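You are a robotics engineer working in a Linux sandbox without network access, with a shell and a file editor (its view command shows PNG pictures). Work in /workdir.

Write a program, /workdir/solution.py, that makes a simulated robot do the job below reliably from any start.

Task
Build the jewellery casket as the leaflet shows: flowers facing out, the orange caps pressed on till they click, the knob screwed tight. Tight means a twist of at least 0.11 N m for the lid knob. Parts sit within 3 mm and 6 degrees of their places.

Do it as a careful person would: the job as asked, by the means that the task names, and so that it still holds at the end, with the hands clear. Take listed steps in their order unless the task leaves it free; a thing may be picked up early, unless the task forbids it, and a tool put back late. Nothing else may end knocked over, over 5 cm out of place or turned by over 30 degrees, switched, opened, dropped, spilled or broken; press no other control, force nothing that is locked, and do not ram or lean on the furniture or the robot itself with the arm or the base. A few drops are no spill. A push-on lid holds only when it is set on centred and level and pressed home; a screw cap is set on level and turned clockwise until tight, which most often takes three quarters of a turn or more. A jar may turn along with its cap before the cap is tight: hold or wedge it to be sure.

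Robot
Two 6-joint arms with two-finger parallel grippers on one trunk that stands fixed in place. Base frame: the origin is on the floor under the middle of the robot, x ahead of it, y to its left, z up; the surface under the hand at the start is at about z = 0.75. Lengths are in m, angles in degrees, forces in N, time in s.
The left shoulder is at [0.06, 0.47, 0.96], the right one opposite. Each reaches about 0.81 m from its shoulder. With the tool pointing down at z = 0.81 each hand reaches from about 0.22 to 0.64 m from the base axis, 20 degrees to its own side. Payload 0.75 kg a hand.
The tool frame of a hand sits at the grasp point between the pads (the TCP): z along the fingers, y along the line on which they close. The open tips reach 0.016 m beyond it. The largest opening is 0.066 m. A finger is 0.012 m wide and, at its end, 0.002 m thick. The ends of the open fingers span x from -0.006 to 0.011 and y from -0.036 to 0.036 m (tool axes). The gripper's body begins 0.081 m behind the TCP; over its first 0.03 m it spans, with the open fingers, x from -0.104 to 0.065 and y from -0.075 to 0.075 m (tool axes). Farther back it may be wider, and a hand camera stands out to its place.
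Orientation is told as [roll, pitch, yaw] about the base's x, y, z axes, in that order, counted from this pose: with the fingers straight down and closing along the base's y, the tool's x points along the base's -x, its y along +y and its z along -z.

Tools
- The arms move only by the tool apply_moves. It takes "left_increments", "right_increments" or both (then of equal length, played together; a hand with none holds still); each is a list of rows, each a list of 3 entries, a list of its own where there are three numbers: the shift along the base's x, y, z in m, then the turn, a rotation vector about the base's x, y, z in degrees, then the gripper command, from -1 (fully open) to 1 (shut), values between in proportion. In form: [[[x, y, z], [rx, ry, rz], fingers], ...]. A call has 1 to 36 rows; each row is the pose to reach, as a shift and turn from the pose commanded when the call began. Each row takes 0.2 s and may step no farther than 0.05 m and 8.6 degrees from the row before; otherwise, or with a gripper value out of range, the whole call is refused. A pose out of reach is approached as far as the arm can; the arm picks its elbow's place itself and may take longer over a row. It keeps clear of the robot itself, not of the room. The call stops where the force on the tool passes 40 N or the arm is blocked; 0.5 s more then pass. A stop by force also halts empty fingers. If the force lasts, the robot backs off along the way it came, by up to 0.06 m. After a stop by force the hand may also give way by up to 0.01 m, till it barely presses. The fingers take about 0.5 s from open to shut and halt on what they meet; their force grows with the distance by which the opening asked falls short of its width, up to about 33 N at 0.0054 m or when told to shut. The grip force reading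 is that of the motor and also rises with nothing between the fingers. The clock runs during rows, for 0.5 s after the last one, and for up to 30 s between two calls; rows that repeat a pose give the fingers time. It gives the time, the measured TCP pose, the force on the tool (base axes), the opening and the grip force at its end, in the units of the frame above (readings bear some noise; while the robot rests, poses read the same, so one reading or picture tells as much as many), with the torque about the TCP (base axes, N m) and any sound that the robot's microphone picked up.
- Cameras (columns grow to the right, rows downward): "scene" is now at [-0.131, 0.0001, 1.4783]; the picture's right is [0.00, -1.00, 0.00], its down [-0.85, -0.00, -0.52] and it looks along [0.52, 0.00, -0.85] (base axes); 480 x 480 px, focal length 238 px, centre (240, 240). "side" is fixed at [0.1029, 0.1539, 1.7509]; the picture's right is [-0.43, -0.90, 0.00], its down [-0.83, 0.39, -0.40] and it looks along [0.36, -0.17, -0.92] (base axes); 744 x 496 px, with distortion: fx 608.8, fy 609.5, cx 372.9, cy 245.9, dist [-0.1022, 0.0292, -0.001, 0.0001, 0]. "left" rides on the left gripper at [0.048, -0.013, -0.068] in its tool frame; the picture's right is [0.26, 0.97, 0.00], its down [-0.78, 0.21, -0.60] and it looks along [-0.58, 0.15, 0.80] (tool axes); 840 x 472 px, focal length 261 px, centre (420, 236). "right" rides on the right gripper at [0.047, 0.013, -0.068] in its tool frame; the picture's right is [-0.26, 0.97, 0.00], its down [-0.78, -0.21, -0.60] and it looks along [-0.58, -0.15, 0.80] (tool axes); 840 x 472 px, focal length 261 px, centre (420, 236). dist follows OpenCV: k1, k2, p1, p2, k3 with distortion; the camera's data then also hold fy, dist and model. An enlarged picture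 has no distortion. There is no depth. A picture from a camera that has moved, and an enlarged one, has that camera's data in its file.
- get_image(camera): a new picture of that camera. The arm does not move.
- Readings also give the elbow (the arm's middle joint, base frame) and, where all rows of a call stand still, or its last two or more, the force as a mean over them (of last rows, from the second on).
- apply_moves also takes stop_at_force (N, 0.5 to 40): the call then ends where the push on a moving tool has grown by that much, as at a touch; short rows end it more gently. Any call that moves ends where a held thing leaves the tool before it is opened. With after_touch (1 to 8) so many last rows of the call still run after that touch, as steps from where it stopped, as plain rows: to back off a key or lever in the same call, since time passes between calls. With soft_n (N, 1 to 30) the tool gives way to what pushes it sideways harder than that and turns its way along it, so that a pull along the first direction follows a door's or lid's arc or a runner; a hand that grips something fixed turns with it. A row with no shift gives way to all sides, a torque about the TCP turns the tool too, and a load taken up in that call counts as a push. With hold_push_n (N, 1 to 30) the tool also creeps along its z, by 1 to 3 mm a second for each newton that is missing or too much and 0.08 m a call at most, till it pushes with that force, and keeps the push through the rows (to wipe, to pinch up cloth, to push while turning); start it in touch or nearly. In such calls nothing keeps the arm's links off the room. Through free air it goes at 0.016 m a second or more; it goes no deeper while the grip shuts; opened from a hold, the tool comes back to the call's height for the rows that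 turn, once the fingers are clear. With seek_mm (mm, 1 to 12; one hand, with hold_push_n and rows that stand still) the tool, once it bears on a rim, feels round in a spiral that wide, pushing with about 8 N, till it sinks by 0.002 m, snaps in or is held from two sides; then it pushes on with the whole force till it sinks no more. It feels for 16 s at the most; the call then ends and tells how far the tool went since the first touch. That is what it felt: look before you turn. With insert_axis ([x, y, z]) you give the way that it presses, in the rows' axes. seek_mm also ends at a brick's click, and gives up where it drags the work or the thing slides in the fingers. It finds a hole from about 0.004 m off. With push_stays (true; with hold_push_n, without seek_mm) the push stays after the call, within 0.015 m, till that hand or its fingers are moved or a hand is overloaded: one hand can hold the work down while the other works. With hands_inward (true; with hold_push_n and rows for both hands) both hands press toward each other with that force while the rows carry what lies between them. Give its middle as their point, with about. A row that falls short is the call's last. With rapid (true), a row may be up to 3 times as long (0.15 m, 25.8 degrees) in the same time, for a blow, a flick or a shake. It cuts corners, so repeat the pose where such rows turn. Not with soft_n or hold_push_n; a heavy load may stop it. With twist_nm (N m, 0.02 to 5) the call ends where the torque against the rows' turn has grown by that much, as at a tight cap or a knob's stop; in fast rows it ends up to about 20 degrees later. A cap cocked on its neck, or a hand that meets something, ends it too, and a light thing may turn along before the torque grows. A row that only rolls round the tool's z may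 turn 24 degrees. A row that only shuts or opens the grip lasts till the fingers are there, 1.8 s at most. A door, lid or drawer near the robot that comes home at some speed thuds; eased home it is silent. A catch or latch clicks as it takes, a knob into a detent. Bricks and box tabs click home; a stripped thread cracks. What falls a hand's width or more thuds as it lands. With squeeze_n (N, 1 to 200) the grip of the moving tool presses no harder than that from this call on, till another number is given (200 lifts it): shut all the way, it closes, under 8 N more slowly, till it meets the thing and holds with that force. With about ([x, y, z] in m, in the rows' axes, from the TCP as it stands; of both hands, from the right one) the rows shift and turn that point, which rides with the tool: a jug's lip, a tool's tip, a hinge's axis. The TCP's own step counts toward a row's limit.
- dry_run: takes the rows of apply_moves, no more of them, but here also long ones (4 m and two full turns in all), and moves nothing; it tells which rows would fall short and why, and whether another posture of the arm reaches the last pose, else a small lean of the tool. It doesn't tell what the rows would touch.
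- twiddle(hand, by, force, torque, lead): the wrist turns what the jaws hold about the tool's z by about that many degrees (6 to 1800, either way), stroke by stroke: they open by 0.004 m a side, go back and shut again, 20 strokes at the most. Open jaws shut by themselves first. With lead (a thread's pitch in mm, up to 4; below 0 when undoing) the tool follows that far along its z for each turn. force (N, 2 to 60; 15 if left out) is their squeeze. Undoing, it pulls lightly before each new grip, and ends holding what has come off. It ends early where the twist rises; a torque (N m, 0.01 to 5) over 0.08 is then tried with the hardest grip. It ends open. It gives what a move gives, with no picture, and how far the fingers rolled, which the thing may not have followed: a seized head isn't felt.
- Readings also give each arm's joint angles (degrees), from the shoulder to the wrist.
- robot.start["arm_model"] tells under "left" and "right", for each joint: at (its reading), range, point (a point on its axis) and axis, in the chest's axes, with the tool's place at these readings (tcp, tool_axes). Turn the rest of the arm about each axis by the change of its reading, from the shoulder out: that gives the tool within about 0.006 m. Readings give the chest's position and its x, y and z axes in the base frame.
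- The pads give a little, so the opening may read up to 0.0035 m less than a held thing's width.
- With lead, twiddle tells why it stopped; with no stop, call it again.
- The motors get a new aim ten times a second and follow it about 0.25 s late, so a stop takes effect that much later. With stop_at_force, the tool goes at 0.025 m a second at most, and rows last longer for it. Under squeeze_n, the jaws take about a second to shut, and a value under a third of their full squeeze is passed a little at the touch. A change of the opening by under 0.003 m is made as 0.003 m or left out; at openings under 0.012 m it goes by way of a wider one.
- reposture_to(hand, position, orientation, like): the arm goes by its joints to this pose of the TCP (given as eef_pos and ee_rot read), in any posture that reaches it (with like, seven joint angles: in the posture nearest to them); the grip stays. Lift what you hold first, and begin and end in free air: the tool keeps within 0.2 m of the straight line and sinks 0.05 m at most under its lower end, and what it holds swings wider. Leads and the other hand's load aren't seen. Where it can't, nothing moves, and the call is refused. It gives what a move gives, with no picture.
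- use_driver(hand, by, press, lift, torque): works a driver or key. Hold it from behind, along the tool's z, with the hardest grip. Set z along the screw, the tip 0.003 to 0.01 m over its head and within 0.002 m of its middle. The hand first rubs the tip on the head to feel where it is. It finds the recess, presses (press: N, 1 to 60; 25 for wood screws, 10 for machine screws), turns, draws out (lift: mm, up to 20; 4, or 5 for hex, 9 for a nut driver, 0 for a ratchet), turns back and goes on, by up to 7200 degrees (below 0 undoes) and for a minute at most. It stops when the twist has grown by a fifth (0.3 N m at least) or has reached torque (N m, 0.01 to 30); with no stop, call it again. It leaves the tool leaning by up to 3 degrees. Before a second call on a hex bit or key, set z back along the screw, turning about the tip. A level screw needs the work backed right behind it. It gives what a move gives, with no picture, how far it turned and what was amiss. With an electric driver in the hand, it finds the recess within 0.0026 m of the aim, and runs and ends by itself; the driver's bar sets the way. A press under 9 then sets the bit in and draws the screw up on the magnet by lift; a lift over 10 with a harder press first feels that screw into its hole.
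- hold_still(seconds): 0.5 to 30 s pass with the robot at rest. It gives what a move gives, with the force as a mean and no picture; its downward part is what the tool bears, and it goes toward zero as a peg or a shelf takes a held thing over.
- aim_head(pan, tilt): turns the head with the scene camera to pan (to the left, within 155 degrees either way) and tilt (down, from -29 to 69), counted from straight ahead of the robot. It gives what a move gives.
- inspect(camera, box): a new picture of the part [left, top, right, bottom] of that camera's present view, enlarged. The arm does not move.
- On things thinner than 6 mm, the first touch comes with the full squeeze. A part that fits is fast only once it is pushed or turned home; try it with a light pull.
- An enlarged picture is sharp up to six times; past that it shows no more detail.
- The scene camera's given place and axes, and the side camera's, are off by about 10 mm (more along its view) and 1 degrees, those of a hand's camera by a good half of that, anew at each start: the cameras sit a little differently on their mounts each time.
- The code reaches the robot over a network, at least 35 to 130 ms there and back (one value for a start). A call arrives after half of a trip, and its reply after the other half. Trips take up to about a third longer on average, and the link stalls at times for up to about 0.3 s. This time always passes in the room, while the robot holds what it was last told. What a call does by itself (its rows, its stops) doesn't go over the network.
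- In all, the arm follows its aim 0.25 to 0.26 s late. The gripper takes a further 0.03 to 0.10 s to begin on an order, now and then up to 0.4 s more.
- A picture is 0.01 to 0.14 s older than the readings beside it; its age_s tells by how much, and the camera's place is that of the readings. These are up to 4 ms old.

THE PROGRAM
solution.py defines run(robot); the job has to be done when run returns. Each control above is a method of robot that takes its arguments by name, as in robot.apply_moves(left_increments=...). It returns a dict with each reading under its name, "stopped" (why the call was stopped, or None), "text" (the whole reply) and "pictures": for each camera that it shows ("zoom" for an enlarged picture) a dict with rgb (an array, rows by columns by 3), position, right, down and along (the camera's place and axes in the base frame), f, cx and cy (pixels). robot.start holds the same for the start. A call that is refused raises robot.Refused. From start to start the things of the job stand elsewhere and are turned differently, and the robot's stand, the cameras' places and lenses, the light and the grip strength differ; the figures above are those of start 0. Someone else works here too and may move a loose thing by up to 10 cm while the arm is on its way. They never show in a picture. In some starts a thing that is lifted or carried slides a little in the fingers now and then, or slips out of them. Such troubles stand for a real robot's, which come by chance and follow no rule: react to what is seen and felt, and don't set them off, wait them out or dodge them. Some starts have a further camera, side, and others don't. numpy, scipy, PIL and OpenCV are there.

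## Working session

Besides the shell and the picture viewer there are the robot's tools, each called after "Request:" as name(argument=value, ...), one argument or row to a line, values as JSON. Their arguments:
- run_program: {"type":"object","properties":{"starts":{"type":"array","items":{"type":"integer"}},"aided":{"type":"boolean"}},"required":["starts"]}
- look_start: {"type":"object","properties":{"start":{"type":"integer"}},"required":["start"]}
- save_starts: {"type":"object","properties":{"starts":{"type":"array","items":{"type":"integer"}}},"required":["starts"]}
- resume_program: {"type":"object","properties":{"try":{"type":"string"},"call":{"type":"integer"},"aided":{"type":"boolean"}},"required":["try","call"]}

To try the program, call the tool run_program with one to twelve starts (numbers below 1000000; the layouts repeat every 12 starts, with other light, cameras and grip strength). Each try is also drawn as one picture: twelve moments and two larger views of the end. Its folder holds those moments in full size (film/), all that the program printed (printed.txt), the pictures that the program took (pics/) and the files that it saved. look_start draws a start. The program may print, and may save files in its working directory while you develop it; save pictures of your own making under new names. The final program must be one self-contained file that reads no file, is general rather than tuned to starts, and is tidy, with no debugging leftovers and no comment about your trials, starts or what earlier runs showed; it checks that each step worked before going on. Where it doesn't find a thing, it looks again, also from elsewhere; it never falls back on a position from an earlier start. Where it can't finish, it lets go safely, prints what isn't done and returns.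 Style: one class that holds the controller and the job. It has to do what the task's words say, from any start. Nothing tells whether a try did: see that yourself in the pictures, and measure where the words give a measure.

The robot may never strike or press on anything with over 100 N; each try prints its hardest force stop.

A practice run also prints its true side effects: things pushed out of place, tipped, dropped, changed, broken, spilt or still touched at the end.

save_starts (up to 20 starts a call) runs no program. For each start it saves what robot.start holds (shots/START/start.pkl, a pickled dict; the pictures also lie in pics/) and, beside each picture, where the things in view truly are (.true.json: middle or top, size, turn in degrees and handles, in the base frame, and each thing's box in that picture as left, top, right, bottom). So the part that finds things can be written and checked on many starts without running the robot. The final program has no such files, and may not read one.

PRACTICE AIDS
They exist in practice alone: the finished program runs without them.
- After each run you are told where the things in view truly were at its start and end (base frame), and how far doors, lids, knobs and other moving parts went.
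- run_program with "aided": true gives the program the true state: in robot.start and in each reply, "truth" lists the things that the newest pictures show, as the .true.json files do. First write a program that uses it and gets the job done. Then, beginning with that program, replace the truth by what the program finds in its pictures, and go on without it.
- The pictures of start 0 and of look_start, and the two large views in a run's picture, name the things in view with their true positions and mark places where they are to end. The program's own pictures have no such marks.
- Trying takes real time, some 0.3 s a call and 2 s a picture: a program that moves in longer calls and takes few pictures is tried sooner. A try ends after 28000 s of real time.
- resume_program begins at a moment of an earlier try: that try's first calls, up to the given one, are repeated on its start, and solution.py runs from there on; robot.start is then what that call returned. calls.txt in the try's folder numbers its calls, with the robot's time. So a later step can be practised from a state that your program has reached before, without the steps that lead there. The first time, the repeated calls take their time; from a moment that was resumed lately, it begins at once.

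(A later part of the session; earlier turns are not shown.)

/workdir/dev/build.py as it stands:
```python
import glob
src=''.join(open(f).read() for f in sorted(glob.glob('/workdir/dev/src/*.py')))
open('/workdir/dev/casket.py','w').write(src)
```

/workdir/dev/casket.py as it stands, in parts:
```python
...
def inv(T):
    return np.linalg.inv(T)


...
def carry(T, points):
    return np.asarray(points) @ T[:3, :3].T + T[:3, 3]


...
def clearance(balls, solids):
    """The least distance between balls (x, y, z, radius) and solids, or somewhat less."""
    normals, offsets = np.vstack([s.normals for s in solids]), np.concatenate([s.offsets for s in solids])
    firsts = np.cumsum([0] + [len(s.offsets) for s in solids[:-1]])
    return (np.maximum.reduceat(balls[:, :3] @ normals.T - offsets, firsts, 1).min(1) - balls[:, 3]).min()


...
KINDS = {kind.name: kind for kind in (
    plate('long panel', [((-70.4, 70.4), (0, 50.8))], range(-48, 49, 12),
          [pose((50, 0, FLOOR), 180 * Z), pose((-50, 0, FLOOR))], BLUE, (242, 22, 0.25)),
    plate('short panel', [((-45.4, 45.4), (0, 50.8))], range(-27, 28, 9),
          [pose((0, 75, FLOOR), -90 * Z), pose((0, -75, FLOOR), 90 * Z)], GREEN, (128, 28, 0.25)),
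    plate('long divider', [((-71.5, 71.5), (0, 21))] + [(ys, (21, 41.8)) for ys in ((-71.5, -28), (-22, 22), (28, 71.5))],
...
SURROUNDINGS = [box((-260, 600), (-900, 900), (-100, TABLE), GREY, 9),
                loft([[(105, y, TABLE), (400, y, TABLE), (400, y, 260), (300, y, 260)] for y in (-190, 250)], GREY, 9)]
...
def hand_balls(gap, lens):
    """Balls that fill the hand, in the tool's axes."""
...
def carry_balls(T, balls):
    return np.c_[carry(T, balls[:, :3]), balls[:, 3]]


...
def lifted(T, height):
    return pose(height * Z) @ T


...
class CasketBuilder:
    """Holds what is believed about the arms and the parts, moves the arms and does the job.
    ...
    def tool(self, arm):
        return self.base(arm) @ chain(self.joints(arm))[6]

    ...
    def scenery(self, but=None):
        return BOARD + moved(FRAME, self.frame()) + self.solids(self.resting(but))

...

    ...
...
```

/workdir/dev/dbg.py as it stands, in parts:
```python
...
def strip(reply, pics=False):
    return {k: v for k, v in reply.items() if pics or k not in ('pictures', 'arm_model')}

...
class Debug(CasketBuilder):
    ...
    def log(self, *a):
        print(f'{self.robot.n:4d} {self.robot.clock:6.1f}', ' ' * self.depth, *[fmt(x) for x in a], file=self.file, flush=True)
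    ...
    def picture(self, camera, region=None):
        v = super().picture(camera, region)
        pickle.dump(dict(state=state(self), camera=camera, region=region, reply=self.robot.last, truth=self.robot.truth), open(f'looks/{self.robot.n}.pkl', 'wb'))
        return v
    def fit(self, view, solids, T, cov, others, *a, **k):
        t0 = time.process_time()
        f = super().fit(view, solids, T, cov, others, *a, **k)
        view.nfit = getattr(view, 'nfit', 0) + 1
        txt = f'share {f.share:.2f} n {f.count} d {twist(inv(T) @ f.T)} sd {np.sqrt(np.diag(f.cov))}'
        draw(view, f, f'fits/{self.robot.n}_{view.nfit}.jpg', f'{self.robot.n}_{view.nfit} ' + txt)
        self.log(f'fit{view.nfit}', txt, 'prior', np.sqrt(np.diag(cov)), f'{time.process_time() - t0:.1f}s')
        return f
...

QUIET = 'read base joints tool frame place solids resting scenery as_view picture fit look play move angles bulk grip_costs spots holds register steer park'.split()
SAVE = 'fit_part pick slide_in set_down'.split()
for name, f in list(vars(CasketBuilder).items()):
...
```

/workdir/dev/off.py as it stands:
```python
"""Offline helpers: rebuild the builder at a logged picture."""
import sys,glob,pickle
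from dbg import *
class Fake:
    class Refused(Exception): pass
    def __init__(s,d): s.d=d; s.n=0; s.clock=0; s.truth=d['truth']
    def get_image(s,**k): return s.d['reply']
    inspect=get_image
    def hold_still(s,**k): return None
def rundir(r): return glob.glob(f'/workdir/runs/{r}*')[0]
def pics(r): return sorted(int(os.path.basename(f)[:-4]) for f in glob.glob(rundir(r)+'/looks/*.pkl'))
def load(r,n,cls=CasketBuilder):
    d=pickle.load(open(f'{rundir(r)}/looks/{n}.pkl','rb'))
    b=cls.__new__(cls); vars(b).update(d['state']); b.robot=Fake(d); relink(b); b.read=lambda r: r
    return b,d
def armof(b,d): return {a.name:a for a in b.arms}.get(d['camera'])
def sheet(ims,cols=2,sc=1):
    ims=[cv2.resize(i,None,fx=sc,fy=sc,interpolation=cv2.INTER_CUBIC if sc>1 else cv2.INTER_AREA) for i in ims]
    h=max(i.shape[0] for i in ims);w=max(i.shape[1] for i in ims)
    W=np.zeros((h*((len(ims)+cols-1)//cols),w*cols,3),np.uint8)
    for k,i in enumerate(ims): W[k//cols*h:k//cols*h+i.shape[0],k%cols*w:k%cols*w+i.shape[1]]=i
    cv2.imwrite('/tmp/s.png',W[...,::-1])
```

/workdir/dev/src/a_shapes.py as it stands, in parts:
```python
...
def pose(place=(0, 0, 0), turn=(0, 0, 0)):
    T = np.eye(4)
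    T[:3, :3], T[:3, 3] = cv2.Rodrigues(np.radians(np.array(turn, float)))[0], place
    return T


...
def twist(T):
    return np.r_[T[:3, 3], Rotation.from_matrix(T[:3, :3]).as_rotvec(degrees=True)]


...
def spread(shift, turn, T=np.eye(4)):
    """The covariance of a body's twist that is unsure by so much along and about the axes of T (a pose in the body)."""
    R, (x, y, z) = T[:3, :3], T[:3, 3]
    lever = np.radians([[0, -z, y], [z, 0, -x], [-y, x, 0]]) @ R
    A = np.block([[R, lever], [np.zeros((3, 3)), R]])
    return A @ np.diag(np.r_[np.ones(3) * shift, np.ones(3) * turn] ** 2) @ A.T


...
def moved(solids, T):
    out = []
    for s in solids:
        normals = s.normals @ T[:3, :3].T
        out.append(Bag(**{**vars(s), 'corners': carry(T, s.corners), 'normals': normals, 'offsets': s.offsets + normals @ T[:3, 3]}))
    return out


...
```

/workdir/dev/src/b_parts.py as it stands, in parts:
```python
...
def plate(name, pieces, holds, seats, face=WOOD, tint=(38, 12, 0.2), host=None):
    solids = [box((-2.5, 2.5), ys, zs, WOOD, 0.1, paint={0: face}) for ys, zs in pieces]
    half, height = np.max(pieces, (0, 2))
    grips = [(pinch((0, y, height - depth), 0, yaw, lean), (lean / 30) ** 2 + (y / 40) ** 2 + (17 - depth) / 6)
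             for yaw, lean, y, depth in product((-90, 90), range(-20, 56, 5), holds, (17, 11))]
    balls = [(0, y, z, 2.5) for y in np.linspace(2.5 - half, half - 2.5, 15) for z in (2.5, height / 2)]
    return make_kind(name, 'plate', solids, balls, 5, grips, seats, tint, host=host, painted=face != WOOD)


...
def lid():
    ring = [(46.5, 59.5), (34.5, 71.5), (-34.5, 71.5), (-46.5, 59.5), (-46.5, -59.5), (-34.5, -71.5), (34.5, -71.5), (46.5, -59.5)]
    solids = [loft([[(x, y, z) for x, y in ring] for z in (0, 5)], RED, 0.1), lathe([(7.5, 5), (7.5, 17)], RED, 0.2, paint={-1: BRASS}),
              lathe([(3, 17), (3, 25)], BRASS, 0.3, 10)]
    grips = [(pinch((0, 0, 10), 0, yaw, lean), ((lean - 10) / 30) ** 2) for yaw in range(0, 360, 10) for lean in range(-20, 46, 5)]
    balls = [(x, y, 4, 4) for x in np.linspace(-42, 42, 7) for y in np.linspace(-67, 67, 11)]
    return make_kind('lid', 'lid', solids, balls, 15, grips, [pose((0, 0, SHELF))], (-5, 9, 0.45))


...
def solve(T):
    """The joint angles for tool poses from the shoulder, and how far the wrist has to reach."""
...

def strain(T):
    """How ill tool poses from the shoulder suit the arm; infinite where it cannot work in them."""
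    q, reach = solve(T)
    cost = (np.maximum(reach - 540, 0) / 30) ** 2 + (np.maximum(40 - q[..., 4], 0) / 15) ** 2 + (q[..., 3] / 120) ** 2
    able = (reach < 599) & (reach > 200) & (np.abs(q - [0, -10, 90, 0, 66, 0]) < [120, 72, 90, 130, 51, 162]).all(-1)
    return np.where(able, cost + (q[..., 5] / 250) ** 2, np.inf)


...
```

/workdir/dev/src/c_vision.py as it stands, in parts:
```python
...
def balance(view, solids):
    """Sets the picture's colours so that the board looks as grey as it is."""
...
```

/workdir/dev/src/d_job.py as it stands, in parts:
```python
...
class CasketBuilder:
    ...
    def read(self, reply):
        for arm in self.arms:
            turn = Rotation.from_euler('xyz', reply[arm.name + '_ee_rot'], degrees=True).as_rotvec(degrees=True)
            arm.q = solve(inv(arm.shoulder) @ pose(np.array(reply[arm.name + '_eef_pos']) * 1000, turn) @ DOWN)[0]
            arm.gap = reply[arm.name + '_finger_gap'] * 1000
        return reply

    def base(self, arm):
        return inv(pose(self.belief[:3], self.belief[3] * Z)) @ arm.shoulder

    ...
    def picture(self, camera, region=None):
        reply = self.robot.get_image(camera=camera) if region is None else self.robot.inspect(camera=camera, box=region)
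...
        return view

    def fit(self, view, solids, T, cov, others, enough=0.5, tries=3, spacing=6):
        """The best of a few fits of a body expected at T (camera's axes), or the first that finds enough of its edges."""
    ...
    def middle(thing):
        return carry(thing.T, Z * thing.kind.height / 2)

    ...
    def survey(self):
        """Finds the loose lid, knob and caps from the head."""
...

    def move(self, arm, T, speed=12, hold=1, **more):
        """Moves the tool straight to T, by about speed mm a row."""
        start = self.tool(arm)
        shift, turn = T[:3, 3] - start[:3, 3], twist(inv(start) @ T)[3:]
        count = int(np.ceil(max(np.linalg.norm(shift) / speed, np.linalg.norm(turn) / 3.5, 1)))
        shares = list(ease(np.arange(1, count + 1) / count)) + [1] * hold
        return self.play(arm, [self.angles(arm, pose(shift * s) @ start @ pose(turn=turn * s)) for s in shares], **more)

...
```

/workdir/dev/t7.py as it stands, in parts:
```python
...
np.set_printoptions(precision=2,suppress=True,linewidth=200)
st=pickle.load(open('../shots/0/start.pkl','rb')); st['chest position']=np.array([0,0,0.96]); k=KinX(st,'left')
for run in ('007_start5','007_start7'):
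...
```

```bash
        self.things = [thing for thing in self.things if thing.kind.style == 'plate' or thing.seat is not None]
        for kind in (KINDS['lid'], KINDS['knob'], KINDS['cap']):
            fresh = [T for T in self.sight(view, kind) if all(np.linalg.norm(T[:2, 3] - p[:2]) > 12 for p in self.decoys)]
            self.things += [Bag(kind=kind, T=T, seat=None, sure=False) for T in fresh[:len(self.free_seats(kind))]]
            for thing in self.loose(kind):
                if kind.style == 'lid':
                    self.measure(view, thing, spread((4, 4, 3), (4, 4, 3)), 0.3)
                    self.face_lid(view, thing)

    @staticmethod
    def face_lid(view, thing):
        """Turns the lid's pose by half a turn if the pink petals are on its other side."""
        petals = np.array([(-11 + x, y + side, 5) for x in (-5, 0, 5) for y in (-36, 44) for side in (-2, 2)])
        pink = [(sample(view, carry(inv(view.T) @ thing.T, petals * [s, s, 1])) @ [1, -2, 1]).mean() for s in (1, -1)]
        if pink[1] > pink[0]:
            thing.T = thing.T @ pose(turn=180 * Z)

    def orient(self, view, thing):
        """Finds how a cap or the knob lies from an enlarged view. Tells whether it is there; it is sure if one of its ends was seen."""
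        kind, middle, camera = thing.kind, self.middle(thing), inv(view.T)
        others = moved(self.scenery(thing), camera) + view.hand
        toward = unit(view.T[:3, 3] - middle)
        around = [along((0, 0, 0), toward) @ pose(turn=Z * yaw) @ pose(turn=Y * tilt)
                  for tilt, step in ((0, 360), (25, 60), (50, 36), (75, 30)) for yaw in range(0, 360, step)]
        fits = []
        for axis in [thing.T[:3, 2] * np.sign(thing.T[:3, 2] @ toward)] + [T[:3, 2] for T in around]:
            T = along(middle, axis) @ pose(-Z * kind.height / 2)
            cov = spread((2, 2, 1), (9, 9, 0.1) if fits else (2, 2, 0.1), inv(T) @ pose(middle))
            fits.append(self.fit(view, kind.solids, camera @ T, cov, others, tries=1 if fits else 2, enough=0.75, spacing=4))
            if fits[0].share > 0.75:
                break
        best = max(fits, key=lambda found: found.share)
        if best.share < 0.5:
            return False
        ring = np.array([(np.cos(a), np.sin(a), 0) for a in np.arange(24) * np.pi / 12])
        inner, outer = (np.median(sample(view, carry(best.T, ring * r + Z * kind.height)).max(1)) for r in (0.6 * kind.bore, 0.8 * kind.rim))
        T = view.T @ best.T
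        thing.sure = T[:3, 2] @ toward > 0.45
        axis = T[:3, 2] * (-1 if (inner < 0.75 * outer if thing.sure else T[:3, 2] @ thing.T[:3, 2] < 0) else 1)
        thing.T = along(carry(T, Z * kind.height / 2), Z if axis[2] > 0.985 else axis) @ pose(-Z * kind.height / 2)
        return True

    def locate(self, arm, thing):
        """Looks for a loose thing from the hand, near where it is believed to be."""
        view, kind = self.look(arm, thing), thing.kind
        if kind.style == 'plate':
            found = self.measure(view, thing, spread((2, 3, 0.3), (0.1, 1, 1.5)))
        else:
            near = sorted(self.sight(view, kind, thing), key=lambda T: np.linalg.norm(T[:2, 3] - self.middle(thing)[:2]))
            if kind.style == 'lid':
                found = self.measure(view, thing, spread((4, 4, 3), (4, 4, 2)))
                self.face_lid(view, thing)
            elif near:
                thing.T = pose((near[0][:3, 3] - self.middle(thing)) * [1, 1, 0]) @ thing.T
                found = self.orient(self.enlarge(view, self.middle(thing), 1.3 * kind.width), thing)
            else:
                found = False
        if not found:
            raise Setback(f'the {kind.name} is not where it was')

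'''+s[b:]
s=s.replace('''        return self.as_view(reply['pictures'][camera if region is None else 'zoom'])''','''        view = self.as_view(reply['pictures'][camera if region is None else 'zoom'])
        view.camera = camera
        return view''')
s=s.replace("T=T, up=T[2, :3], gradients={}, hand=[])","T=T, up=T[2, :3], gradients={}, hand=[], fingers=[])")
s=s.replace("T=pose((x, y, 0)), seat=None) for name, x, y in RACKS]","T=pose((x, y, 0)), seat=None, sure=True) for name, x, y in RACKS]\n        self.decoys = []")
s=s.replace('''    # Looking
''','''    def loose(self, kind):
        return [thing for thing in self.resting() if thing.kind is kind and thing.seat is None]

    def free_seats(self, kind):
        return [S for S in kind.seats if not any(t.kind is kind and t.seat is not None and np.allclose(t.seat[:3, 3], S[:3, 3]) for t in self.things)]

    def host(self, kind):
        return next((thing for thing in self.things if thing.kind.name == kind.host), None)

    def target(self, kind, seat):
        """Where a seat truly is, as the part that it is on has some play."""
        host = self.host(kind)
        if host is None:
            return self.frame() @ seat
        point = np.r_[seat[:2, 3], max(seat[2, 3], CROSS + 10)]
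        return self.frame() @ pose((carry(host.T @ inv(host.seat), point) - point) * [1, 1, 0]) @ seat

    # Looking
''')
a=s.index("    def viewpoint(self")
s=s[:a]+'''    def viewpoint(self, arm, point, distance, way=None):
        """A tool pose that suits the arm and from which its camera sees the point, if possible along the way (or against it)."""
        tools = np.array([pinch(point, 0, yaw, lean) @ pose((-15, 0, 16 - distance)) for yaw in range(0, 360, 20) for lean in range(-30, 61, 10)])
        sight = unit(point - (tools @ arm.mount)[:, :3, 3])
        costs = strain(inv(self.base(arm)) @ tools) + (12 * (1 + sight[:, 2]) if way is None else 12 * (1 - np.abs(sight @ way)))
        balls, solids = self.bulk(arm, OPEN), self.scenery() + SURROUNDINGS
        for k in np.argsort(costs):
            if np.isfinite(costs[k]) and clearance(carry_balls(tools[k], balls), solids) > 18:
                return tools[k]
        return None

    # Planning

    def grip_costs(self, arm, kind):
        """What speaks against each grip of a part, the more if the hand's camera cannot see a plate's near end."""
        if kind.style != 'plate':
            return kind.costs
        view = Bag(f=261, c=np.array([420, 236]), up=Z)
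        ends = [carry(inv(G @ arm.mount), [(0, np.sign(G[1, 0]) * kind.half, z) for z in (0, kind.height)]) for G in kind.grips]
        uv = project(view, np.vstack(ends))
        hidden = (uv[:, 1] < 12) | (cast(view, moved(finger_solids(5), inv(arm.mount)), uv + [0, 10])[1] >= 0)
        return kind.costs + hidden.reshape(-1, 2) @ [2.5, 0.7]

    def spots(self, thing):
        """Poses on the board in which the thing could be set down to be taken up anew."""
        kind, solids, poses = thing.kind, self.scenery(thing)[1:], []
        for x, y in product((-165, -135, -105), range(-270, 151, 35)):
            for yaw in range(0, 360, 360 if kind.tilts else 30):
                T = pose((x, y, 0), Z * yaw)
                if carry(T, kind.corners)[:, 0].min() > -195 and clearance(carry_balls(T, kind.balls), solids) > 14:
                    poses.append(T)
                    poses += [grounded(kind, T @ pose(turn=Z * way) @ pose(turn=Y * tilt)) for tilt in kind.tilts for way in range(0, 360, 30)]
        return poses

    def stances(self, kind, poses, rises):
        """All ways in which an arm can hold a part at the poses and so much higher, as far as its reach and the table allow."""
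        big = hand_balls(OPEN, self.arms[0].mount[:3, 3])
        big = big[big[:, 3] > 14]
        upward = np.einsum('pi,gij->pgj', poses[:, 2], kind.grips)
        at, grip = np.nonzero((upward[..., 2] < -0.45) & (np.abs(upward[..., 1]) < 0.2))
        clear = (upward[at, grip, :3] @ big[:, :3].T + upward[at, grip, 3:] - big[:, 3]).min(1) > TABLE
        at, grip = at[clear], grip[clear]
        tools = poses[at] @ kind.grips[grip]
        raised = tools + np.outer(rises[at], pose(Z) - np.eye(4)).reshape(-1, 4, 4)
        cost = np.array([strain(inv(self.base(arm)) @ tools) + strain(inv(self.base(arm)) @ raised) + self.grip_costs(arm, kind)[grip]
                         for arm in self.arms]) / 2
        arm, k = np.nonzero(np.isfinite(cost))
        return Bag(arm=arm, at=at[k], tool=tools[k], cost=cost[arm, k], hold=2 * kind.classes[grip[k]] + arm)

    def plan(self, thing, seat, spots=(), aside=False):
        """The next leg on a thing's best way to its seat, if need be over spots where it is put down and taken anew.

        A plate may be let go a little above its seat, to slide the rest of the way. aside: the first leg must go to a spot.
        """
        kind = thing.kind
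        turns = (0, 180) if kind.style == 'plate' and not kind.painted else (0,)
        goals = [(seat @ pose(turn=Z * turn), drop) for turn in turns for drop in ((0, 5, 10) if kind.style == 'plate' else (0,))]
        poses = np.array([thing.T] + [lifted(self.target(kind, S), drop) for S, drop in goals] + list(spots))
        tolls = np.r_[np.inf, [drop / 3 for _, drop in goals], [3] * len(spots)]
        is_goal = (np.arange(len(poses)) > 0) & (np.arange(len(poses)) <= len(goals))
        ways = self.stances(kind, poses, np.where(is_goal & (kind.style == 'plate'), 65, 30))
        solids = moved(BOARD[:1] + SURROUNDINGS[:1], pose(-4 * Z)) + self.scenery(thing)[1:] + SURROUNDINGS[1:]
        balls, checked = [hand_balls(kind.width + 14, arm.mount[:3, 3]) for arm in self.arms], set()
        while True:
            value = np.where(is_goal, 0, np.inf)
            for _ in range(4 if len(spots) else 1):
                arrive = ways.cost + (value + tolls)[ways.at]
                leave = ways.cost + least(ways.hold, arrive, 2 * len(kind.grips))[ways.hold]
                value = np.where(is_goal, 0, least(ways.at, leave, len(poses)))
            if not np.isfinite(value[0]):
                return None
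            route, here = [], 0
            while not is_goal[here] and len(route) < 8:
                route.append(np.where(ways.at == here, leave, np.inf).argmin())
                route.append(np.where(ways.hold == ways.hold[route[-1]], arrive, np.inf).argmin())
                here = ways.at[route[-1]]
            if checked.issuperset(route):
                grip, stop = inv(thing.T) @ ways.tool[route[0]], ways.at[route[1]]
                S, drop = goals[stop - 1] if is_goal[stop] else (None, 0)
                to = ways.tool[route[1]] @ inv(grip)
                return Bag(thing=thing, arm=self.arms[ways.arm[route[0]]], grip=grip, to=to, drop=drop, cost=value[0],
                           seat=None if S is None else S @ inv(poses[stop]) @ to)
            for k in set(route) - checked:
                room = clearance(carry_balls(ways.tool[k], balls[ways.arm[k]]), solids)
                ways.cost[k] += np.inf if room < 1.5 else (max(6 - room, 0) / 3) ** 2
                checked.add(k)

    def best_leg(self, kind, seat):
        legs = [leg for leg in (self.plan(thing, seat) for thing in self.loose(kind)) if leg]
        if min([leg.cost for leg in legs], default=np.inf) > 5:
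            legs = [leg for leg in (self.plan(thing, seat, self.spots(thing)) for thing in self.loose(kind)) if leg]
        return min(legs, key=lambda leg: leg.cost, default=None)

    # Handling

    @staticmethod
    def holds(arm):
        return max(arm.load.kind.width - 5.5, 1.5) < arm.gap < arm.load.kind.width + 3

    def pick(self, leg):
        """Takes a thing up, unless it turns out to lie otherwise than the leg was planned for. Tells whether it did."""
        arm, thing, kind, planned = leg.arm, leg.thing, leg.thing.kind, leg.thing.T

        def grip():
            if kind.style == 'barrel':
                return pose(self.middle(thing) - carry(planned, Z * kind.height / 2)) @ planned @ leg.grip
            return thing.T @ leg.grip

        self.visit(arm, lifted(grip(), 45), OPEN)
        self.locate(arm, thing)
        change = np.abs(twist(inv(planned) @ thing.T))
        if not thing.sure and kind.style == 'barrel':
            self.examine(arm, thing)
            return False
        if np.linalg.norm(self.middle(thing) - carry(planned, Z * kind.height / 2)) > 8 or planned[:3, 2] @ thing.T[:3, 2] < 0.99 or (
                kind.style != 'barrel' and change[5] > 8):
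            return False
        self.move(arm, lifted(grip(), 24), opening=kind.width + 24)
        close = spread((1, 1, 0.6), (1, 1, 0.5) if kind.style == 'lid' else (0.2, 0.5, 0.5))
        if not self.measure(self.look(arm, thing), thing, close):
            raise Setback(f'the {kind.name} is not where it was')
        self.move(arm, lifted(grip(), 8), opening=kind.width + 14)
        self.settle(arm, grip(), speed=4)
        self.grip(arm, SHUT)
        self.measure(self.look(arm, thing), thing, spread((1.5, 0.7, 0.3), (0.15, 3, 1.5)) if kind.style == 'plate' else spread(1, 2))
        thing.T, arm.load = inv(self.tool(arm)) @ thing.T, thing
        self.check_grip(arm)
        self.move(arm, lifted(self.tool(arm), 28), speed=7, free=False)
        self.check_grip(arm)
        return True

    def examine(self, arm, thing):
        """Looks at a lying cap or knob from one of its ends, to see whether that is the one with the hole."""
        T = self.viewpoint(arm, self.middle(thing), 70, thing.T[:3, 2])
        if T is not None:
            self.visit(arm, T)
            self.locate(arm, thing)

    def release(self, arm, seat=None):
        thing = arm.load
        T = self.place(thing)
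        thing.T, thing.seat, arm.load = T if seat is None else inv(self.frame()) @ T, seat, None
        self.grip(arm, thing.kind.width + 14)
        self.move(arm, lifted(self.tool(arm), 45), speed=10)

    def check_grip(self, arm):
        if not self.holds(arm):
            name = arm.load.kind.name
            self.release(arm)
            raise Setback(f'the {name} is not in the hand')

    def check_load(self, arm, close=True):
        """Looks how the held thing lies in the fingers, and where the frame and the part that it goes onto are."""
        view, thing = self.look(arm, close=close), arm.load
        self.check_grip(arm)
        if close and thing.kind.host:
            self.measure(view, self.host(thing.kind), spread((0.5, 0.7, 0.2), (0.2, 1, 0.3)))
        pads = inv(thing.T) @ pose((3, 0, 13))
        if thing.kind.style == 'barrel':
            view = self.enlarge(view, carry(self.place(thing), Z * thing.kind.height / 2), 1.2 * thing.kind.width)
        if not any(self.measure(view, thing, spread(shift, turn, pads)) for shift, turn in (((1, 0.4, 1), (2.5, 2.5, 1.5)), ((4, 1, 4), (6, 12, 5)))):
            raise Setback(f'the {thing.kind.name} is not seen in the hand')

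    def steer(self, arm, T, **more):
        """Moves the held thing to T."""
        return self.move(arm, T @ inv(arm.load.T), **more)

    def sway(self, arm, T, step, force):
        """Aims the held thing at T and works the step's point to and fro along its ways, about its pivot if it has one."""
        q = self.angles(arm, T @ inv(arm.load.T))
        poses, local = chain(q), inv(self.base(arm)) @ T
        lever = levers(poses, carry(local, step.point)) - (0 if step.pivot is None else levers(poses, carry(local, step.pivot)))
        phase, path = np.arange(1, 10) * np.pi / 3, np.tile(q, (11, 1))
        for way, swings in zip(step.ways, (np.sin(phase), np.cos(phase))):
            torque = lever @ local[:3, :3] @ way
            give = torque / STIFFNESS * [1, 0, 0, 1, 1, 1]
            path[:9] += np.outer(swings * np.minimum(np.linspace(3, 0.4, 9), 1), give * (force + (0.4 + force) / np.radians(give @ torque)))
        self.play(arm, path, free=False)

    def lower(self, arm, T, step, stride=2.0, patience=3):
        """Lowers the held thing to T, watching the step's point, in strides too short to press hard. Tells whether it got there."""
        stalls = 0
        for _ in range(40):
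            left = carry(self.place(arm.load), step.point)[2] - carry(T, step.point)[2]
            self.check_grip(arm)
            if left < 0.7 or stalls > patience:
                return left < 0.7
            aim = lifted(T, max(left - (2.0 if stalls else stride), -0.3))
            if stalls:
                self.sway(arm, aim, step, 0.35 * stalls)
            else:
                self.steer(arm, aim, speed=3, free=False)
            gained = left - carry(self.place(arm.load), step.point)[2] + carry(T, step.point)[2]
            stalls = 0 if gained > 0.4 * min(left, 2.0 if stalls else stride) else stalls + 1
        return False

    def line_up(self, arm, T, points, height, within):
        """Brings the held thing down to so high over T, with the points on it within so much (its x and y) of their places."""
        for k in range(7):
            miss = (carry(self.place(arm.load), points) - carry(T, points)) @ T[:3, :3]
            over = miss[:, 2].min()
            if (np.abs(miss[:, :2]) < np.add(within, 0.03 * k)).all() and over < height + 1.2:
                return
            self.steer(arm, lifted(T, max(height, min(over - 0.3, (over + height) / 2))), speed=4)

    def enter(self, arm, seat, mouth, within, *steps):
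        """Leads the held thing into an opening that it meets at the pose mouth, and on by the steps; all count from the seat."""
        kind, points = arm.load.kind, [step.point for step in steps]
        for attempt in range(6):
            self.steer(arm, lifted(self.target(kind, seat) @ mouth, 7), speed=5)
            self.check_load(arm)
            T = self.target(kind, seat) @ pose(self.rng.normal(0, 0.1 * attempt, 3) * [1, 1, 0])
            self.line_up(arm, T @ mouth, points, 2, within)
            if all(self.lower(arm, T @ step.T, step) for step in steps):
                self.check_load(arm)
                if (carry(self.place(arm.load), points) - carry(T @ steps[-1].T, points))[:, 2].max() < 2:
                    return
            self.steer(arm, lifted(self.place(arm.load), 12), speed=5, free=False)
        raise Setback(f'the {kind.name} does not go in')

    def set_down(self, arm, T):
        """Puts the held thing down on the board."""
        thing = arm.load
        self.visit(arm, lifted(T, 30) @ inv(thing.T))
        self.check_load(arm, close=False)
        self.steer(arm, lifted(T, 7), speed=8)
        self.steer(arm, lifted(T, 3))
        self.lower(arm, lifted(T, -2), stage(np.eye(4)), patience=0)
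        self.release(arm)
        if thing.kind.style == 'barrel':
            middle, axis = self.middle(thing), thing.T[:3, 2]
            thing.T = grounded(thing.kind, along(middle, Z if axis[2] > 0.9 else unit(axis * [1, 1, 0])) @ pose(-Z * thing.kind.height / 2))
        else:
            thing.T = pose(thing.T[:3, 3] * [1, 1, 0], Z * np.degrees(np.arctan2(thing.T[1, 0], thing.T[0, 0])))

    # Fitting

    def slide_in(self, arm, seat, drop):
        """Slides the held plate into its seat, one lower corner ahead of the other."""
        kind = arm.load.kind
        end = np.sign(inv(arm.load.T)[1, 0])
        first, second = Y * end * kind.half, -Y * end * kind.half

        def at(height, slant=0, inward=0):
            return pose((0, -end * inward, height - FLOOR)) @ about(first, -X * end * np.degrees(slant / kind.half / 2))

        def sink(height, stride):
            if not self.lower(arm, self.target(kind, seat) @ at(height), stage(np.eye(4), ways=(X, Y)), stride):
                raise Setback(f'the {kind.name} is stuck')

        self.visit(arm, self.target(kind, seat) @ at(RIM + 22, 5, 1.2) @ inv(arm.load.T))
        self.check_load(arm)
        if kind.painted:
            self.enter(arm, seat, at(RIM, 5, 1.2), (0.3, 0.6), stage(at(RIM - 3, 5, 1.2), first), stage(at(RIM - 8, 5, -0.8), second, pivot=first))
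        else:
            self.enter(arm, seat, at(RIM, 3, 1.5), (0.8, 0.8), stage(at(RIM - 2, 3, 1.5), first, (Y,)), stage(at(RIM - 6, 3, -0.5), second, (Y,)))
        if kind.name == 'long divider':
            sink(RAIL + 12, 7)
            first, second = first * 0.87, second * 0.87
            self.enter(arm, seat, at(RAIL, 2.5), (0.3, 1), stage(at(RAIL - 2.5, 2.5), first), stage(at(FLOOR + 1), second, pivot=first))
        elif kind.name == 'short divider':
            self.line_up(arm, self.target(kind, seat) @ at(SHELF), [np.zeros(3)], 2, 0.4)
            sink(SHELF - 4, 2)
            sink(CROSS + 10, 5)
            self.enter(arm, seat, at(CROSS), (0.35, 0.35), stage(at(CROSS - 5), ways=(X, Y)))
        sink(FLOOR + drop + 7, 6)
        self.lower(arm, self.target(kind, seat) @ at(FLOOR + drop), stage(np.eye(4)), 3, 1)

    def press(self, arm, T, force, rows=3):
        """Presses the held thing, which is at T, straight down."""
        q = self.angles(arm, T @ inv(arm.load.T))
        poses = chain(q)
        give = levers(poses, carry(poses[6], arm.load.T[:3, 3])) @ -Z / STIFFNESS
        return self.play(arm, [q] * (rows + 1), push=[give * f for f in (*np.linspace(arm.force, force, rows + 1)[1:], force)], free=False)

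    def press_on(self, arm, seat):
        """Sets the held cap on its peg and presses until it clicks."""
        kind = arm.load.kind
        self.visit(arm, lifted(self.target(kind, seat), 30) @ inv(arm.load.T))
        self.check_load(arm)
        self.enter(arm, seat, pose(Z * (PEG - RIM)), 0.6, stage(pose(Z * 5), ways=(X, Y)))
        T, arm.force = self.place(arm.load), 0
        for force in (4, 8, 12, 16, 20, 24, 28, 32, 0):
            self.press(arm, pose(Z * min(self.place(arm.load)[2, 3] - T[2, 3], 0)) @ T, force)
            arm.force = force

    def lay_in(self, arm, seat):
        """Lays the held lid between the panels."""
        kind = arm.load.kind
        self.visit(arm, lifted(self.target(kind, seat), 45) @ inv(arm.load.T))
        self.check_load(arm)
        corners = [(x, y, 0) for x in (-40, 40) for y in (-65, 65)]
        self.enter(arm, seat, pose(Z * (RIM - SHELF)), 0.6, *[stage(pose(Z * 2), point, (X, Y)) for point in [np.zeros(3)] + corners])
        self.lower(arm, self.target(kind, seat), stage(np.eye(4)), patience=0)

    def screw_on(self, arm, seat):
        kind = arm.load.kind
        self.visit(arm, lifted(self.target(kind, seat), 30) @ inv(arm.load.T))
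        self.check_load(arm)
        self.enter(arm, seat, pose(Z * 8), 0.5, stage(pose(Z * 7), ways=(X, Y)))

    def seated(self, arm, thing):
        """Tells whether a thing that was just let go is seen to be in its seat."""
        thing.T = thing.seat.copy()
        found = self.measure(self.look(arm, thing, close=True), thing, spread((0.7, 1, 2), (1, 1.5, 0.4)))
        miss = np.abs(twist(inv(thing.seat) @ thing.T))
        return found and miss[:3].max() < 2.5 and miss[3:].max() < 4

    # The job

    def prepare(self):
        self.survey()
        for arm in self.arms:
            for distance in (190, 150, 170):
                self.visit(arm, self.viewpoint(arm, np.array([-20, 70 * arm.side, 20]), distance))
                if self.find_mount(arm) and self.look(arm).located:
                    break
            else:
                raise Unfinished(f'the {arm.name} camera could not be calibrated')

    def fit_part(self, kind, seat):
        """Brings a part of a kind to the seat."""
        for _ in range(12):
            leg = self.best_leg(kind, seat)
            if leg is None:
                break
            if not self.pick(leg):
                continue
            if leg.seat is None:
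                self.set_down(leg.arm, leg.to)
                continue
            if kind.style == 'plate':
                self.slide_in(leg.arm, leg.seat, leg.drop)
            else:
                {'cap': self.press_on, 'lid': self.lay_in, 'knob': self.screw_on}[kind.name](leg.arm, leg.seat)
            self.release(leg.arm, leg.seat)
            if self.seated(leg.arm, leg.thing):
                return
            break
        raise Unfinished(f'a {kind.name} is not fitted')

    def build(self):
        for kind in KINDS.values():
            if kind.style != 'plate' and self.free_seats(kind):
                self.survey()
            while self.free_seats(kind):
                legs = [(self.best_leg(kind, seat), seat) for seat in self.free_seats(kind)]
                self.fit_part(kind, max(legs, key=lambda pair: pair[0].cost if pair[0] else 0)[1])


def run(robot):
    builder = CasketBuilder(robot)
    builder.prepare()
    builder.build()
'''
s=s.replace("def plan(self, thing, seat, spots=(), aside=False):","def plan(self, thing, seat, spots=()):").replace(" aside: the first leg must go to a spot.","")
s=s.replace("def measure(self, view, thing, cov, least=0.45):","def measure(self, view, thing, cov, share=0.45):").replace("if found.share < least or","if found.share < share or")
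open(p,'w').write(s)
p='src/b_parts.py'; s=open(p).read()
s+='''def grounded(kind, T):
    """The pose raised or lowered until the part touches the board."""
    return lifted(T, -carry(T, kind.corners)[:, 2].min())


def least(groups, values, count):
    out = np.full(count, np.inf)
    np.minimum.at(out, groups, values)
    return out


def stage(T, point=(0, 0, 0), ways=(X,), pivot=None):
    """A step of an insertion: the part's pose, the point on it that is watched, and how that is worked to and fro if it sticks."""
    return Bag(T=T, point=np.array(point, float), ways=ways, pivot=pivot)


'''
open(p,'w').write(s)
EOF
python3 build.py; cat > t9.py <<'EOF'
import pickle,time,json,glob,sys
from casket import *
np.set_printoptions(precision=0,suppress=True,linewidth=200)
for n in map(int,sys.argv[1].split(',')):
    s=pickle.load(open(f'../shots/{n}/start.pkl','rb')); b=CasketBuilder(Bag(start=s))
    tr={}
    for f in glob.glob(f'../shots/{n}/pics/*.true.json'):
        for x in json.load(open(f))['things']: tr[(x['name'],tuple(x['centre']))]=x
    t=list(tr.values()); F=[np.array(x['centre']) for x in t if x['name']=='casket frame'][0]*1e3; F[2]=758
    b.belief[:2]=F[:2]
    for x in t:
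        k={'painted lid':'lid','corner cap':'cap','lid knob':'knob'}.get(x['name'])
        if k:
            k=KINDS[k]; T=pose(np.array(x['centre'])*1e3-F,Z*(x['yaw']+90))@pose(turn=Y*x['tilt']*(k.name!='lid'))@pose(-Z*k.height/2)
            b.things.append(Bag(kind=k,T=T,seat=None,sure=True))
    out=[]; t0=time.time()
    for kind in KINDS.values():
        while b.free_seats(kind):
            seat=max([(b.best_leg(kind,S),S) for S in b.free_seats(kind)],key=lambda p:p[0].cost if p[0] else 0)[1]
            for hop in range(5):
                leg=b.best_leg(kind,seat)
                if leg is None:
                    out.append(f'NONE-{kind.name}{seat[:2,3]}'); th=(b.loose(kind)+[Bag(kind=kind)])[0]; th.T=th.seat=seat
                    if not any(th is t for t in b.things): b.things.append(th)
                    break
                th=leg.thing; l=[np.degrees(np.arcsin((T@leg.grip)[2,0])) for T in (th.T,leg.to)]
                out.append(f"{kind.name.replace('long ','L').replace('short ','S')[:4]}:{leg.arm.name[0]}{l[0]:.0f}"+(f'/{l[1]:.0f}' if abs(l[0]-l[1])>1 else '')+(f'd{leg.drop}' if leg.drop else '')+(f'({leg.cost:.0f})' if leg.cost>3 else '')+('>' if leg.seat is None else ''))
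                th.T=leg.to
                if leg.seat is not None: th.T=th.seat=leg.seat; break
                if kind.style=='barrel':
                    ax=th.T[:3,2]; th.T=grounded(kind,along(b.middle(th),Z if ax[2]>.9 else unit(ax*[1,1,0]))@pose(-Z*kind.height/2))
    print(n,F[:2],' '.join(out),f'{time.time()-t0:.0f}s',flush=True)
EOF
(python3 t9.py 0,1,2,3,4,5 > /tmp/a.txt 2>&1 &  python3 t9.py 6,7,8,9,10,11 > /tmp/b.txt 2>&1; wait); cat /tmp/a.txt /tmp/b.txt
```

```text
0 [536.  50.] Lpan:l0(10)> Lpan:l40(6) Lpan:l-20 Span:r-20(7)> Span:r35 Span:r35(8)> Span:l-20 Ldiv:l30 Sdiv:r0(9)> Sdiv:l-20(6) Sdiv:r-20(6)> Sdiv:l-15 cap:l-30 cap:r0/-9(3)> cap:l-10 cap:r40 cap:r-20 lid:l25 knob:l30 21s
1 [536. 100.] Lpan:l30(5) Lpan:l-10 Span:r30(8)> Span:l35(3) NONE-short panel[ 0. 75.] Ldiv:l25 Sdiv:r-5(5)> Sdiv:l-15 Sdiv:r-20(6)> Sdiv:l-10 cap:r-50(5) cap:r-10(4)> cap:l-20 cap:r-20(4)> cap:l0 cap:r-30 lid:l20 knob:l30 21s
2 [486. 100.] Lpan:l-15 Lpan:l0 Span:r-15(5)> Span:l30 Span:r35(6)> Span:l-0 Ldiv:l15 Sdiv:r0(4)> Sdiv:l-10 Sdiv:r-10(4)> Sdiv:l-5 cap:l-30 cap:l30 cap:l30 cap:r20 lid:l15 knob:r-50/40(18)> knob:l-60/30 7s
3 [436. 200.] Lpan:l0 Lpan:l0 Span:l15 Span:l30 Ldiv:l15 Sdiv:r0(4)> Sdiv:l-5 Sdiv:r-10(4)> Sdiv:l-5 cap:l-10 cap:l0 cap:l20 cap:r-10(3)> cap:l0 lid:l10 knob:l10 5s
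4 [436.   0.] Lpan:l30 Lpan:l-5 Span:r0(3)> Span:l-5 Span:r-5 Ldiv:l-10 Sdiv:r-15(3) Sdiv:r-15 cap:r-10 cap:l30 cap:r30 cap:r0 lid:l25 knob:r20 2s
5 [436. 100.] Lpan:l-5 Lpan:l0 Span:l30(5) Span:r-20(4)> Span:l-15 Ldiv:l15 Sdiv:r0(4)> Sdiv:l-5 Sdiv:r0(4)> Sdiv:l-5 cap:l-20 cap:l-10 cap:l40 cap:r10/0(3)> cap:l0 lid:l5 knob:l-20 5s
6 [486. 100.] Lpan:l-15 Lpan:l0 Span:r-15(5)> Span:l30 Span:r35(5)> Span:l-0 Ldiv:l15 Sdiv:r0(4)> Sdiv:l-10 Sdiv:r-10(4)> Sdiv:l-5 cap:l-30 cap:l-30 cap:r0/5(3)> cap:l-10 cap:r20 lid:l15 knob:r-40(4) 11s
7 [436. 150.] Lpan:l0 Lpan:l0 Span:l30 Span:l30(5) Ldiv:l15 Sdiv:r0(4)> Sdiv:l-5 Sdiv:r0(4)> Sdiv:l-5 cap:l-10 cap:l30 cap:l-40(4) cap:r30 lid:l10 knob:l0 4s
8 [486.  50.] Lpan:l30 Lpan:l-5 Span:r-5(5)> Span:r30 Span:r-20(5)> Span:l-5 Ldiv:l25 Sdiv:r0(5)> Sdiv:l-15 Sdiv:r0(4)> Sdiv:l-10 cap:l30 cap:l40 cap:r30 cap:r20 lid:l25 knob:r40 7s
9 [536.   0.] Lpan:l-20 NONE-long panel[50.  0.] Span:r10(5)> Span:l-20 Span:r30(7)> Span:r25 Ldiv:l45(5) Sdiv:r0(9)> Sdiv:l-20(5) Sdiv:r20(6) cap:r0/-7(5)> cap:l-30 cap:r40 cap:r42/-20(17)> cap:r-50/40 cap:r30(17)> cap:r-50/40 lid:l35 knob:r40 34s
10 [436. 150.] Lpan:l0 Lpan:l0 Span:l30 Span:l30(5) Ldiv:l15 Sdiv:r0(4)> Sdiv:l-5 Sdiv:r0(4)> Sdiv:l-5 cap:l-10 cap:l-10 cap:l-20 cap:l-20 lid:l15 knob:r50(4) 5s
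11 [486.   0.] Lpan:l0(8)> Lpan:r40(4) Lpan:l-15 Span:r0(4)> Span:l-15 Span:r-5(5) Ldiv:l30 Sdiv:r0(5)> Sdiv:l-15 Sdiv:r-15 cap:l40 cap:r30 cap:r20 cap:r-10 lid:l25 knob:r30 5s
```

```bash
cd /workdir/dev; cat > t14.py <<'EOF'
import pickle
from casket import *
np.set_printoptions(precision=1,suppress=True,linewidth=200)
def go(n,F,name,seat,fitted):
    b=CasketBuilder(Bag(start=pickle.load(open(f'../shots/{n}/start.pkl','rb')))); b.belief[:2]=F; kind=KINDS[name]
    for i,S in fitted: b.things[i].T=b.things[i].seat=S
    th=b.loose(kind)[0]
    for drop in (0,10):
        P=np.array([lifted(seat,drop),th.T]); w=b.stances(kind,P,np.array([65.,30]))
        sol=b.scenery(th)[1:]+SURROUNDINGS[1:]
        for at in (0,1):
          k=np.flatnonzero(w.at==at); rows=[]
          for i in k[np.argsort(w.cost[k])][:400]:
            G=inv(P[at])@w.tool[i]; balls=carry_balls(w.tool[i],hand_balls(19,b.arms[w.arm[i]].mount[:3,3])); rs=[clearance(balls,[s]) for s in sol]; j=np.argmin(rs)
            rows.append((rs[j],w.arm[i],round(np.degrees(np.arcsin(G[2,0]))),carry(G,[3.2,0,16.5])[1:],w.cost[i].round(1),sol[j].corners.mean(0),balls[np.argmin([clearance(x[None],[sol[j]]) for x in balls])]))
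          print(n,'drop',drop,'at',at,len(k),sum(r[0]>1.5 for r in rows))
          for r in sorted(rows,key=lambda r:-r[0])[:2]: print('   ',round(r[0],1),*r[1:])
L=KINDS['long panel'].seats; S=KINDS['short panel'].seats
go(9,(536,0),'long panel',L[0],[])
go(1,(536,100),'short panel',S[0],[(0,L[0]),(1,L[1]),(2,S[1])])
EOF
python3 t14.py
```

```text
9 drop 0 at 0 0 0
9 drop 0 at 1 429 400
    23.7 0 0 [24.  39.8] 0.8 [ 70.  225.   25.4] [ 37.1 236.5  82.8   8.3]
    23.7 0 0 [36.  39.8] 1.0 [ 70.  225.   25.4] [ 37.1 248.5  82.8   8.3]
9 drop 10 at 0 0 0
9 drop 10 at 1 429 400
    23.7 0 0 [24.  39.8] 0.8 [ 70.  225.   25.4] [ 37.1 236.5  82.8   8.3]
    23.7 0 0 [36.  39.8] 1.0 [ 70.  225.   25.4] [ 37.1 248.5  82.8   8.3]
1 drop 0 at 0 268 221
    23.5 0 0 [ 0.  39.8] 1.7 [-44.5  69.5  35.5] [-12.6  97.1  92.8   8.3]
    23.5 0 0 [ 0.  39.8] 1.7 [44.5 69.5 35.5] [12.6 52.9 92.8  8.3]
1 drop 0 at 1 0 0
1 drop 10 at 0 266 253
    26.0 0 -20 [ 9.  39.8] 2.0 [-44.5  69.5  35.5] [-9.4 55.6 88.2  6.6]
    25.7 0 -15 [ 9.  39.8] 1.9 [44.5 69.5 35.5] [11.2 58.1 85.2  5. ]
1 drop 10 at 1 0 0
```

```bash
cd /workdir/dev; python3 - <<'EOF'
import pickle
s=pickle.load(open('../shots/0/start.pkl','rb'))
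m=s['arm_model']['left']
print([j['range'] for j in m['joints']] if 'joints' in m else m)
p='src/b_parts.py'; s=open(p).read()
s=s.replace("range(-20, 56, 5), holds","range(-55, 56, 5), holds").replace("for lean in range(-20, 46, 5)]","for lean in range(-40, 46, 5)]")
s=s.replace('''def strain(T):
    """How ill tool poses from the shoulder suit the arm; infinite where it cannot work in them."""
    q, reach = solve(T)
''','''def strain(T, offsets):
    """How ill tool poses from the shoulder suit an arm whose joints are off by so much; infinite where it cannot work in them."""
    q, reach = solve(T)
    q = q - offsets
''').replace("[120, 72, 90, 130, 51, 162]","[120, 72, 90, 130, 51, 165]")
open(p,'w').write(s)
p='src/d_job.py'; s=open(p).read()
s=s.replace("strain(inv(self.base(arm)) @ tools)","self.strain(arm, tools)").replace("strain(inv(self.base(arm)) @ raised)","self.strain(arm, raised)")
s=s.replace('''    def move(self, arm''','''    def strain(self, arm, tools):
        return strain(inv(self.base(arm)) @ tools, self.belief[arm.slots])

    def move(self, arm''')
open(p,'w').write(s)
p='dbg.py'; s=open(p).read()
s=s.replace("register steer park'","register steer park strain stances loose free_seats host target check_grip plan measure restart visit grip travel'")
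s=s.replace("SAVE = 'fit_part pick slide_in set_down'","SAVE = 'fit_part pick slide_in set_down press_on lay_in screw_on survey'")
s=s.replace("""        self.log(f'fit{view.nfit}', txt, 'prior', np.sqrt(np.diag(cov)), f'{time.process_time() - t0:.1f}s')""","""        self.log(f'fit{view.nfit}', txt)""")
s=s.replace("        view.nfit = getattr(view, 'nfit', 0) + 1\n","        view.nfit = self.nfit = getattr(self, 'nfit', 0) + 1\n").replace("        v = super().picture(camera, region)\n","        v = super().picture(camera, region); self.nfit = 0\n")
open(p,'w').write(s)
EOF
python3 build.py; (python3 t9.py 0,1 > /tmp/a.txt 2>&1 &  python3 t9.py 9,11 > /tmp/b.txt 2>&1; wait); cat /tmp/a.txt /tmp/b.txt
cat > t15.py <<'EOF'
from off import *
class B(CasketBuilder):
    def park(s,a): pass
    def overview(s):
        v=s.picture('scene',1); T=inv(v.T)@pose(s.belief[:3],s.belief[3]*Z); balance(v,moved(s.scenery(),T))
        v.T=inv(s.fit(v,s.scenery(),T,spread(12,1.5)+spread(5,.7,inv(T)),[],spacing=4).T); return v
for r in sys.argv[1].split(','):
    b,d=load(r,5,B); b.decoys=[]; b.survey(); tr=d['truth']; F=[np.array(x['centre']) for x in tr if x['name']=='casket frame'][0]*1e3; F[2]=758
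    for t in b.things[7:]:
        m=b.middle(t); x=min(tr,key=lambda x:np.linalg.norm(np.array(x['centre'])*1e3-F-m))
        print(r,t.kind.name,m.round(),x['name'],(m-np.array(x['centre'])*1e3+F).round(1),twist(t.T)[3:].round() if t.kind.name=='lid' else '',x['yaw']+90 if t.kind.name=='lid' else '')
EOF
python3 t15.py 010_start5,010_start7,011_start2,011_start9
```

```text
{'at': [52.57, 20.17, 0.0, 74.78, 0.01, 85.87, 52.43], 'range': [[-175.0, 175.0], [-104.0, 70.0], [0.0, 0.0], [2.0, 178.0], [-175.0, 175.0], [-105.0, 126.0], [-175.0, 175.0]], 'point': [[0.06, 0.47, -0.048], [0.06, 0.47, 0.0], [0.06, 0.47, 0.0], [0.1568, 0.3434, 0.2611], [0.2779, 0.1852, 0.2438], [0.3385, 0.1061, 0.2352], [0.3376, 0.1073, 0.1304]], 'axis': [[0.0, 0.0, -1.0], [0.7941, 0.6077, 0.0], [0.0, 0.0, 0.0], [0.7941, 0.6077, 0.0], [-0.6055, 0.7912, 0.0863], [0.7941, 0.6078, -0.0002], [0.0089, -0.0113, 0.9999]], 'slides': [False, False, False, False, False, False, False], 'tcp': [0.3368, 0.1083, 0.0354], 'tool_axes': [[-1.0, 0.0016, 0.0081], [0.0017, 0.9999, 0.0112], [-0.0081, 0.0113, -0.9999]]}
0 [536.  50.] Lpan:l0(10)> Lpan:l40(6) Lpan:l-20 Span:r-20(7)> Span:r35 Span:r-45(8)> Span:l-15 Ldiv:l30 Sdiv:r0(8)> Sdiv:l-25(4) Sdiv:r-20(6)> Sdiv:l-15 cap:l-30 cap:r0/-9(3)> cap:l-10 cap:r40 cap:r-20 lid:l25 knob:l30 20s
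1 [536. 100.] Lpan:l30(5) Lpan:l-10 Span:r30(8)> Span:l-30 NONE-short panel[ 0. 75.] Ldiv:l25 Sdiv:r-5(5)> Sdiv:l-15 Sdiv:r-25(6)> Sdiv:l-10 cap:r-50(5) cap:r-10(4)> cap:l-20 cap:r-20(4)> cap:l0 cap:r-30 lid:l20 knob:l30 24s
9 [536.   0.] Lpan:l-25 NONE-long panel[50.  0.] Span:r-10(5)> Span:r25 Span:r30(7)> Span:l-25 Ldiv:l45(5) Sdiv:r0(8)> Sdiv:l-25(4) Sdiv:r-25(5) cap:r0/-7(5)> cap:l-30 cap:r40 cap:r42/-20(17)> cap:r-50/40 cap:r30(17)> cap:r-50/40 lid:l35 knob:r40 31s
11 [486.   0.] Lpan:l-25(7) Lpan:l-15 Span:r0(4)> Span:l-15 Span:r-5(5) Ldiv:l30 Sdiv:r0(5)> Sdiv:l-15 Sdiv:r-15 cap:l40 cap:r30 cap:r20 cap:r-10 lid:l25 knob:r30 10sTraceback (most recent call last):
  File "/workdir/dev/t15.py", line 8, in <module>
    b,d=load(r,5,B); b.decoys=[]; b.survey(); tr=d['truth']; F=[np.array(x['centre']) for x in tr if x['name']=='casket frame'][0]*1e3; F[2]=758
                                                               ~~~~~~~~~~~~~~~~~~~~~~~~~~~~~~~~~~~~~~~~~~~~~~~~~~~~~~~~~~~~~~~~^^^
IndexError: list index out of range
```

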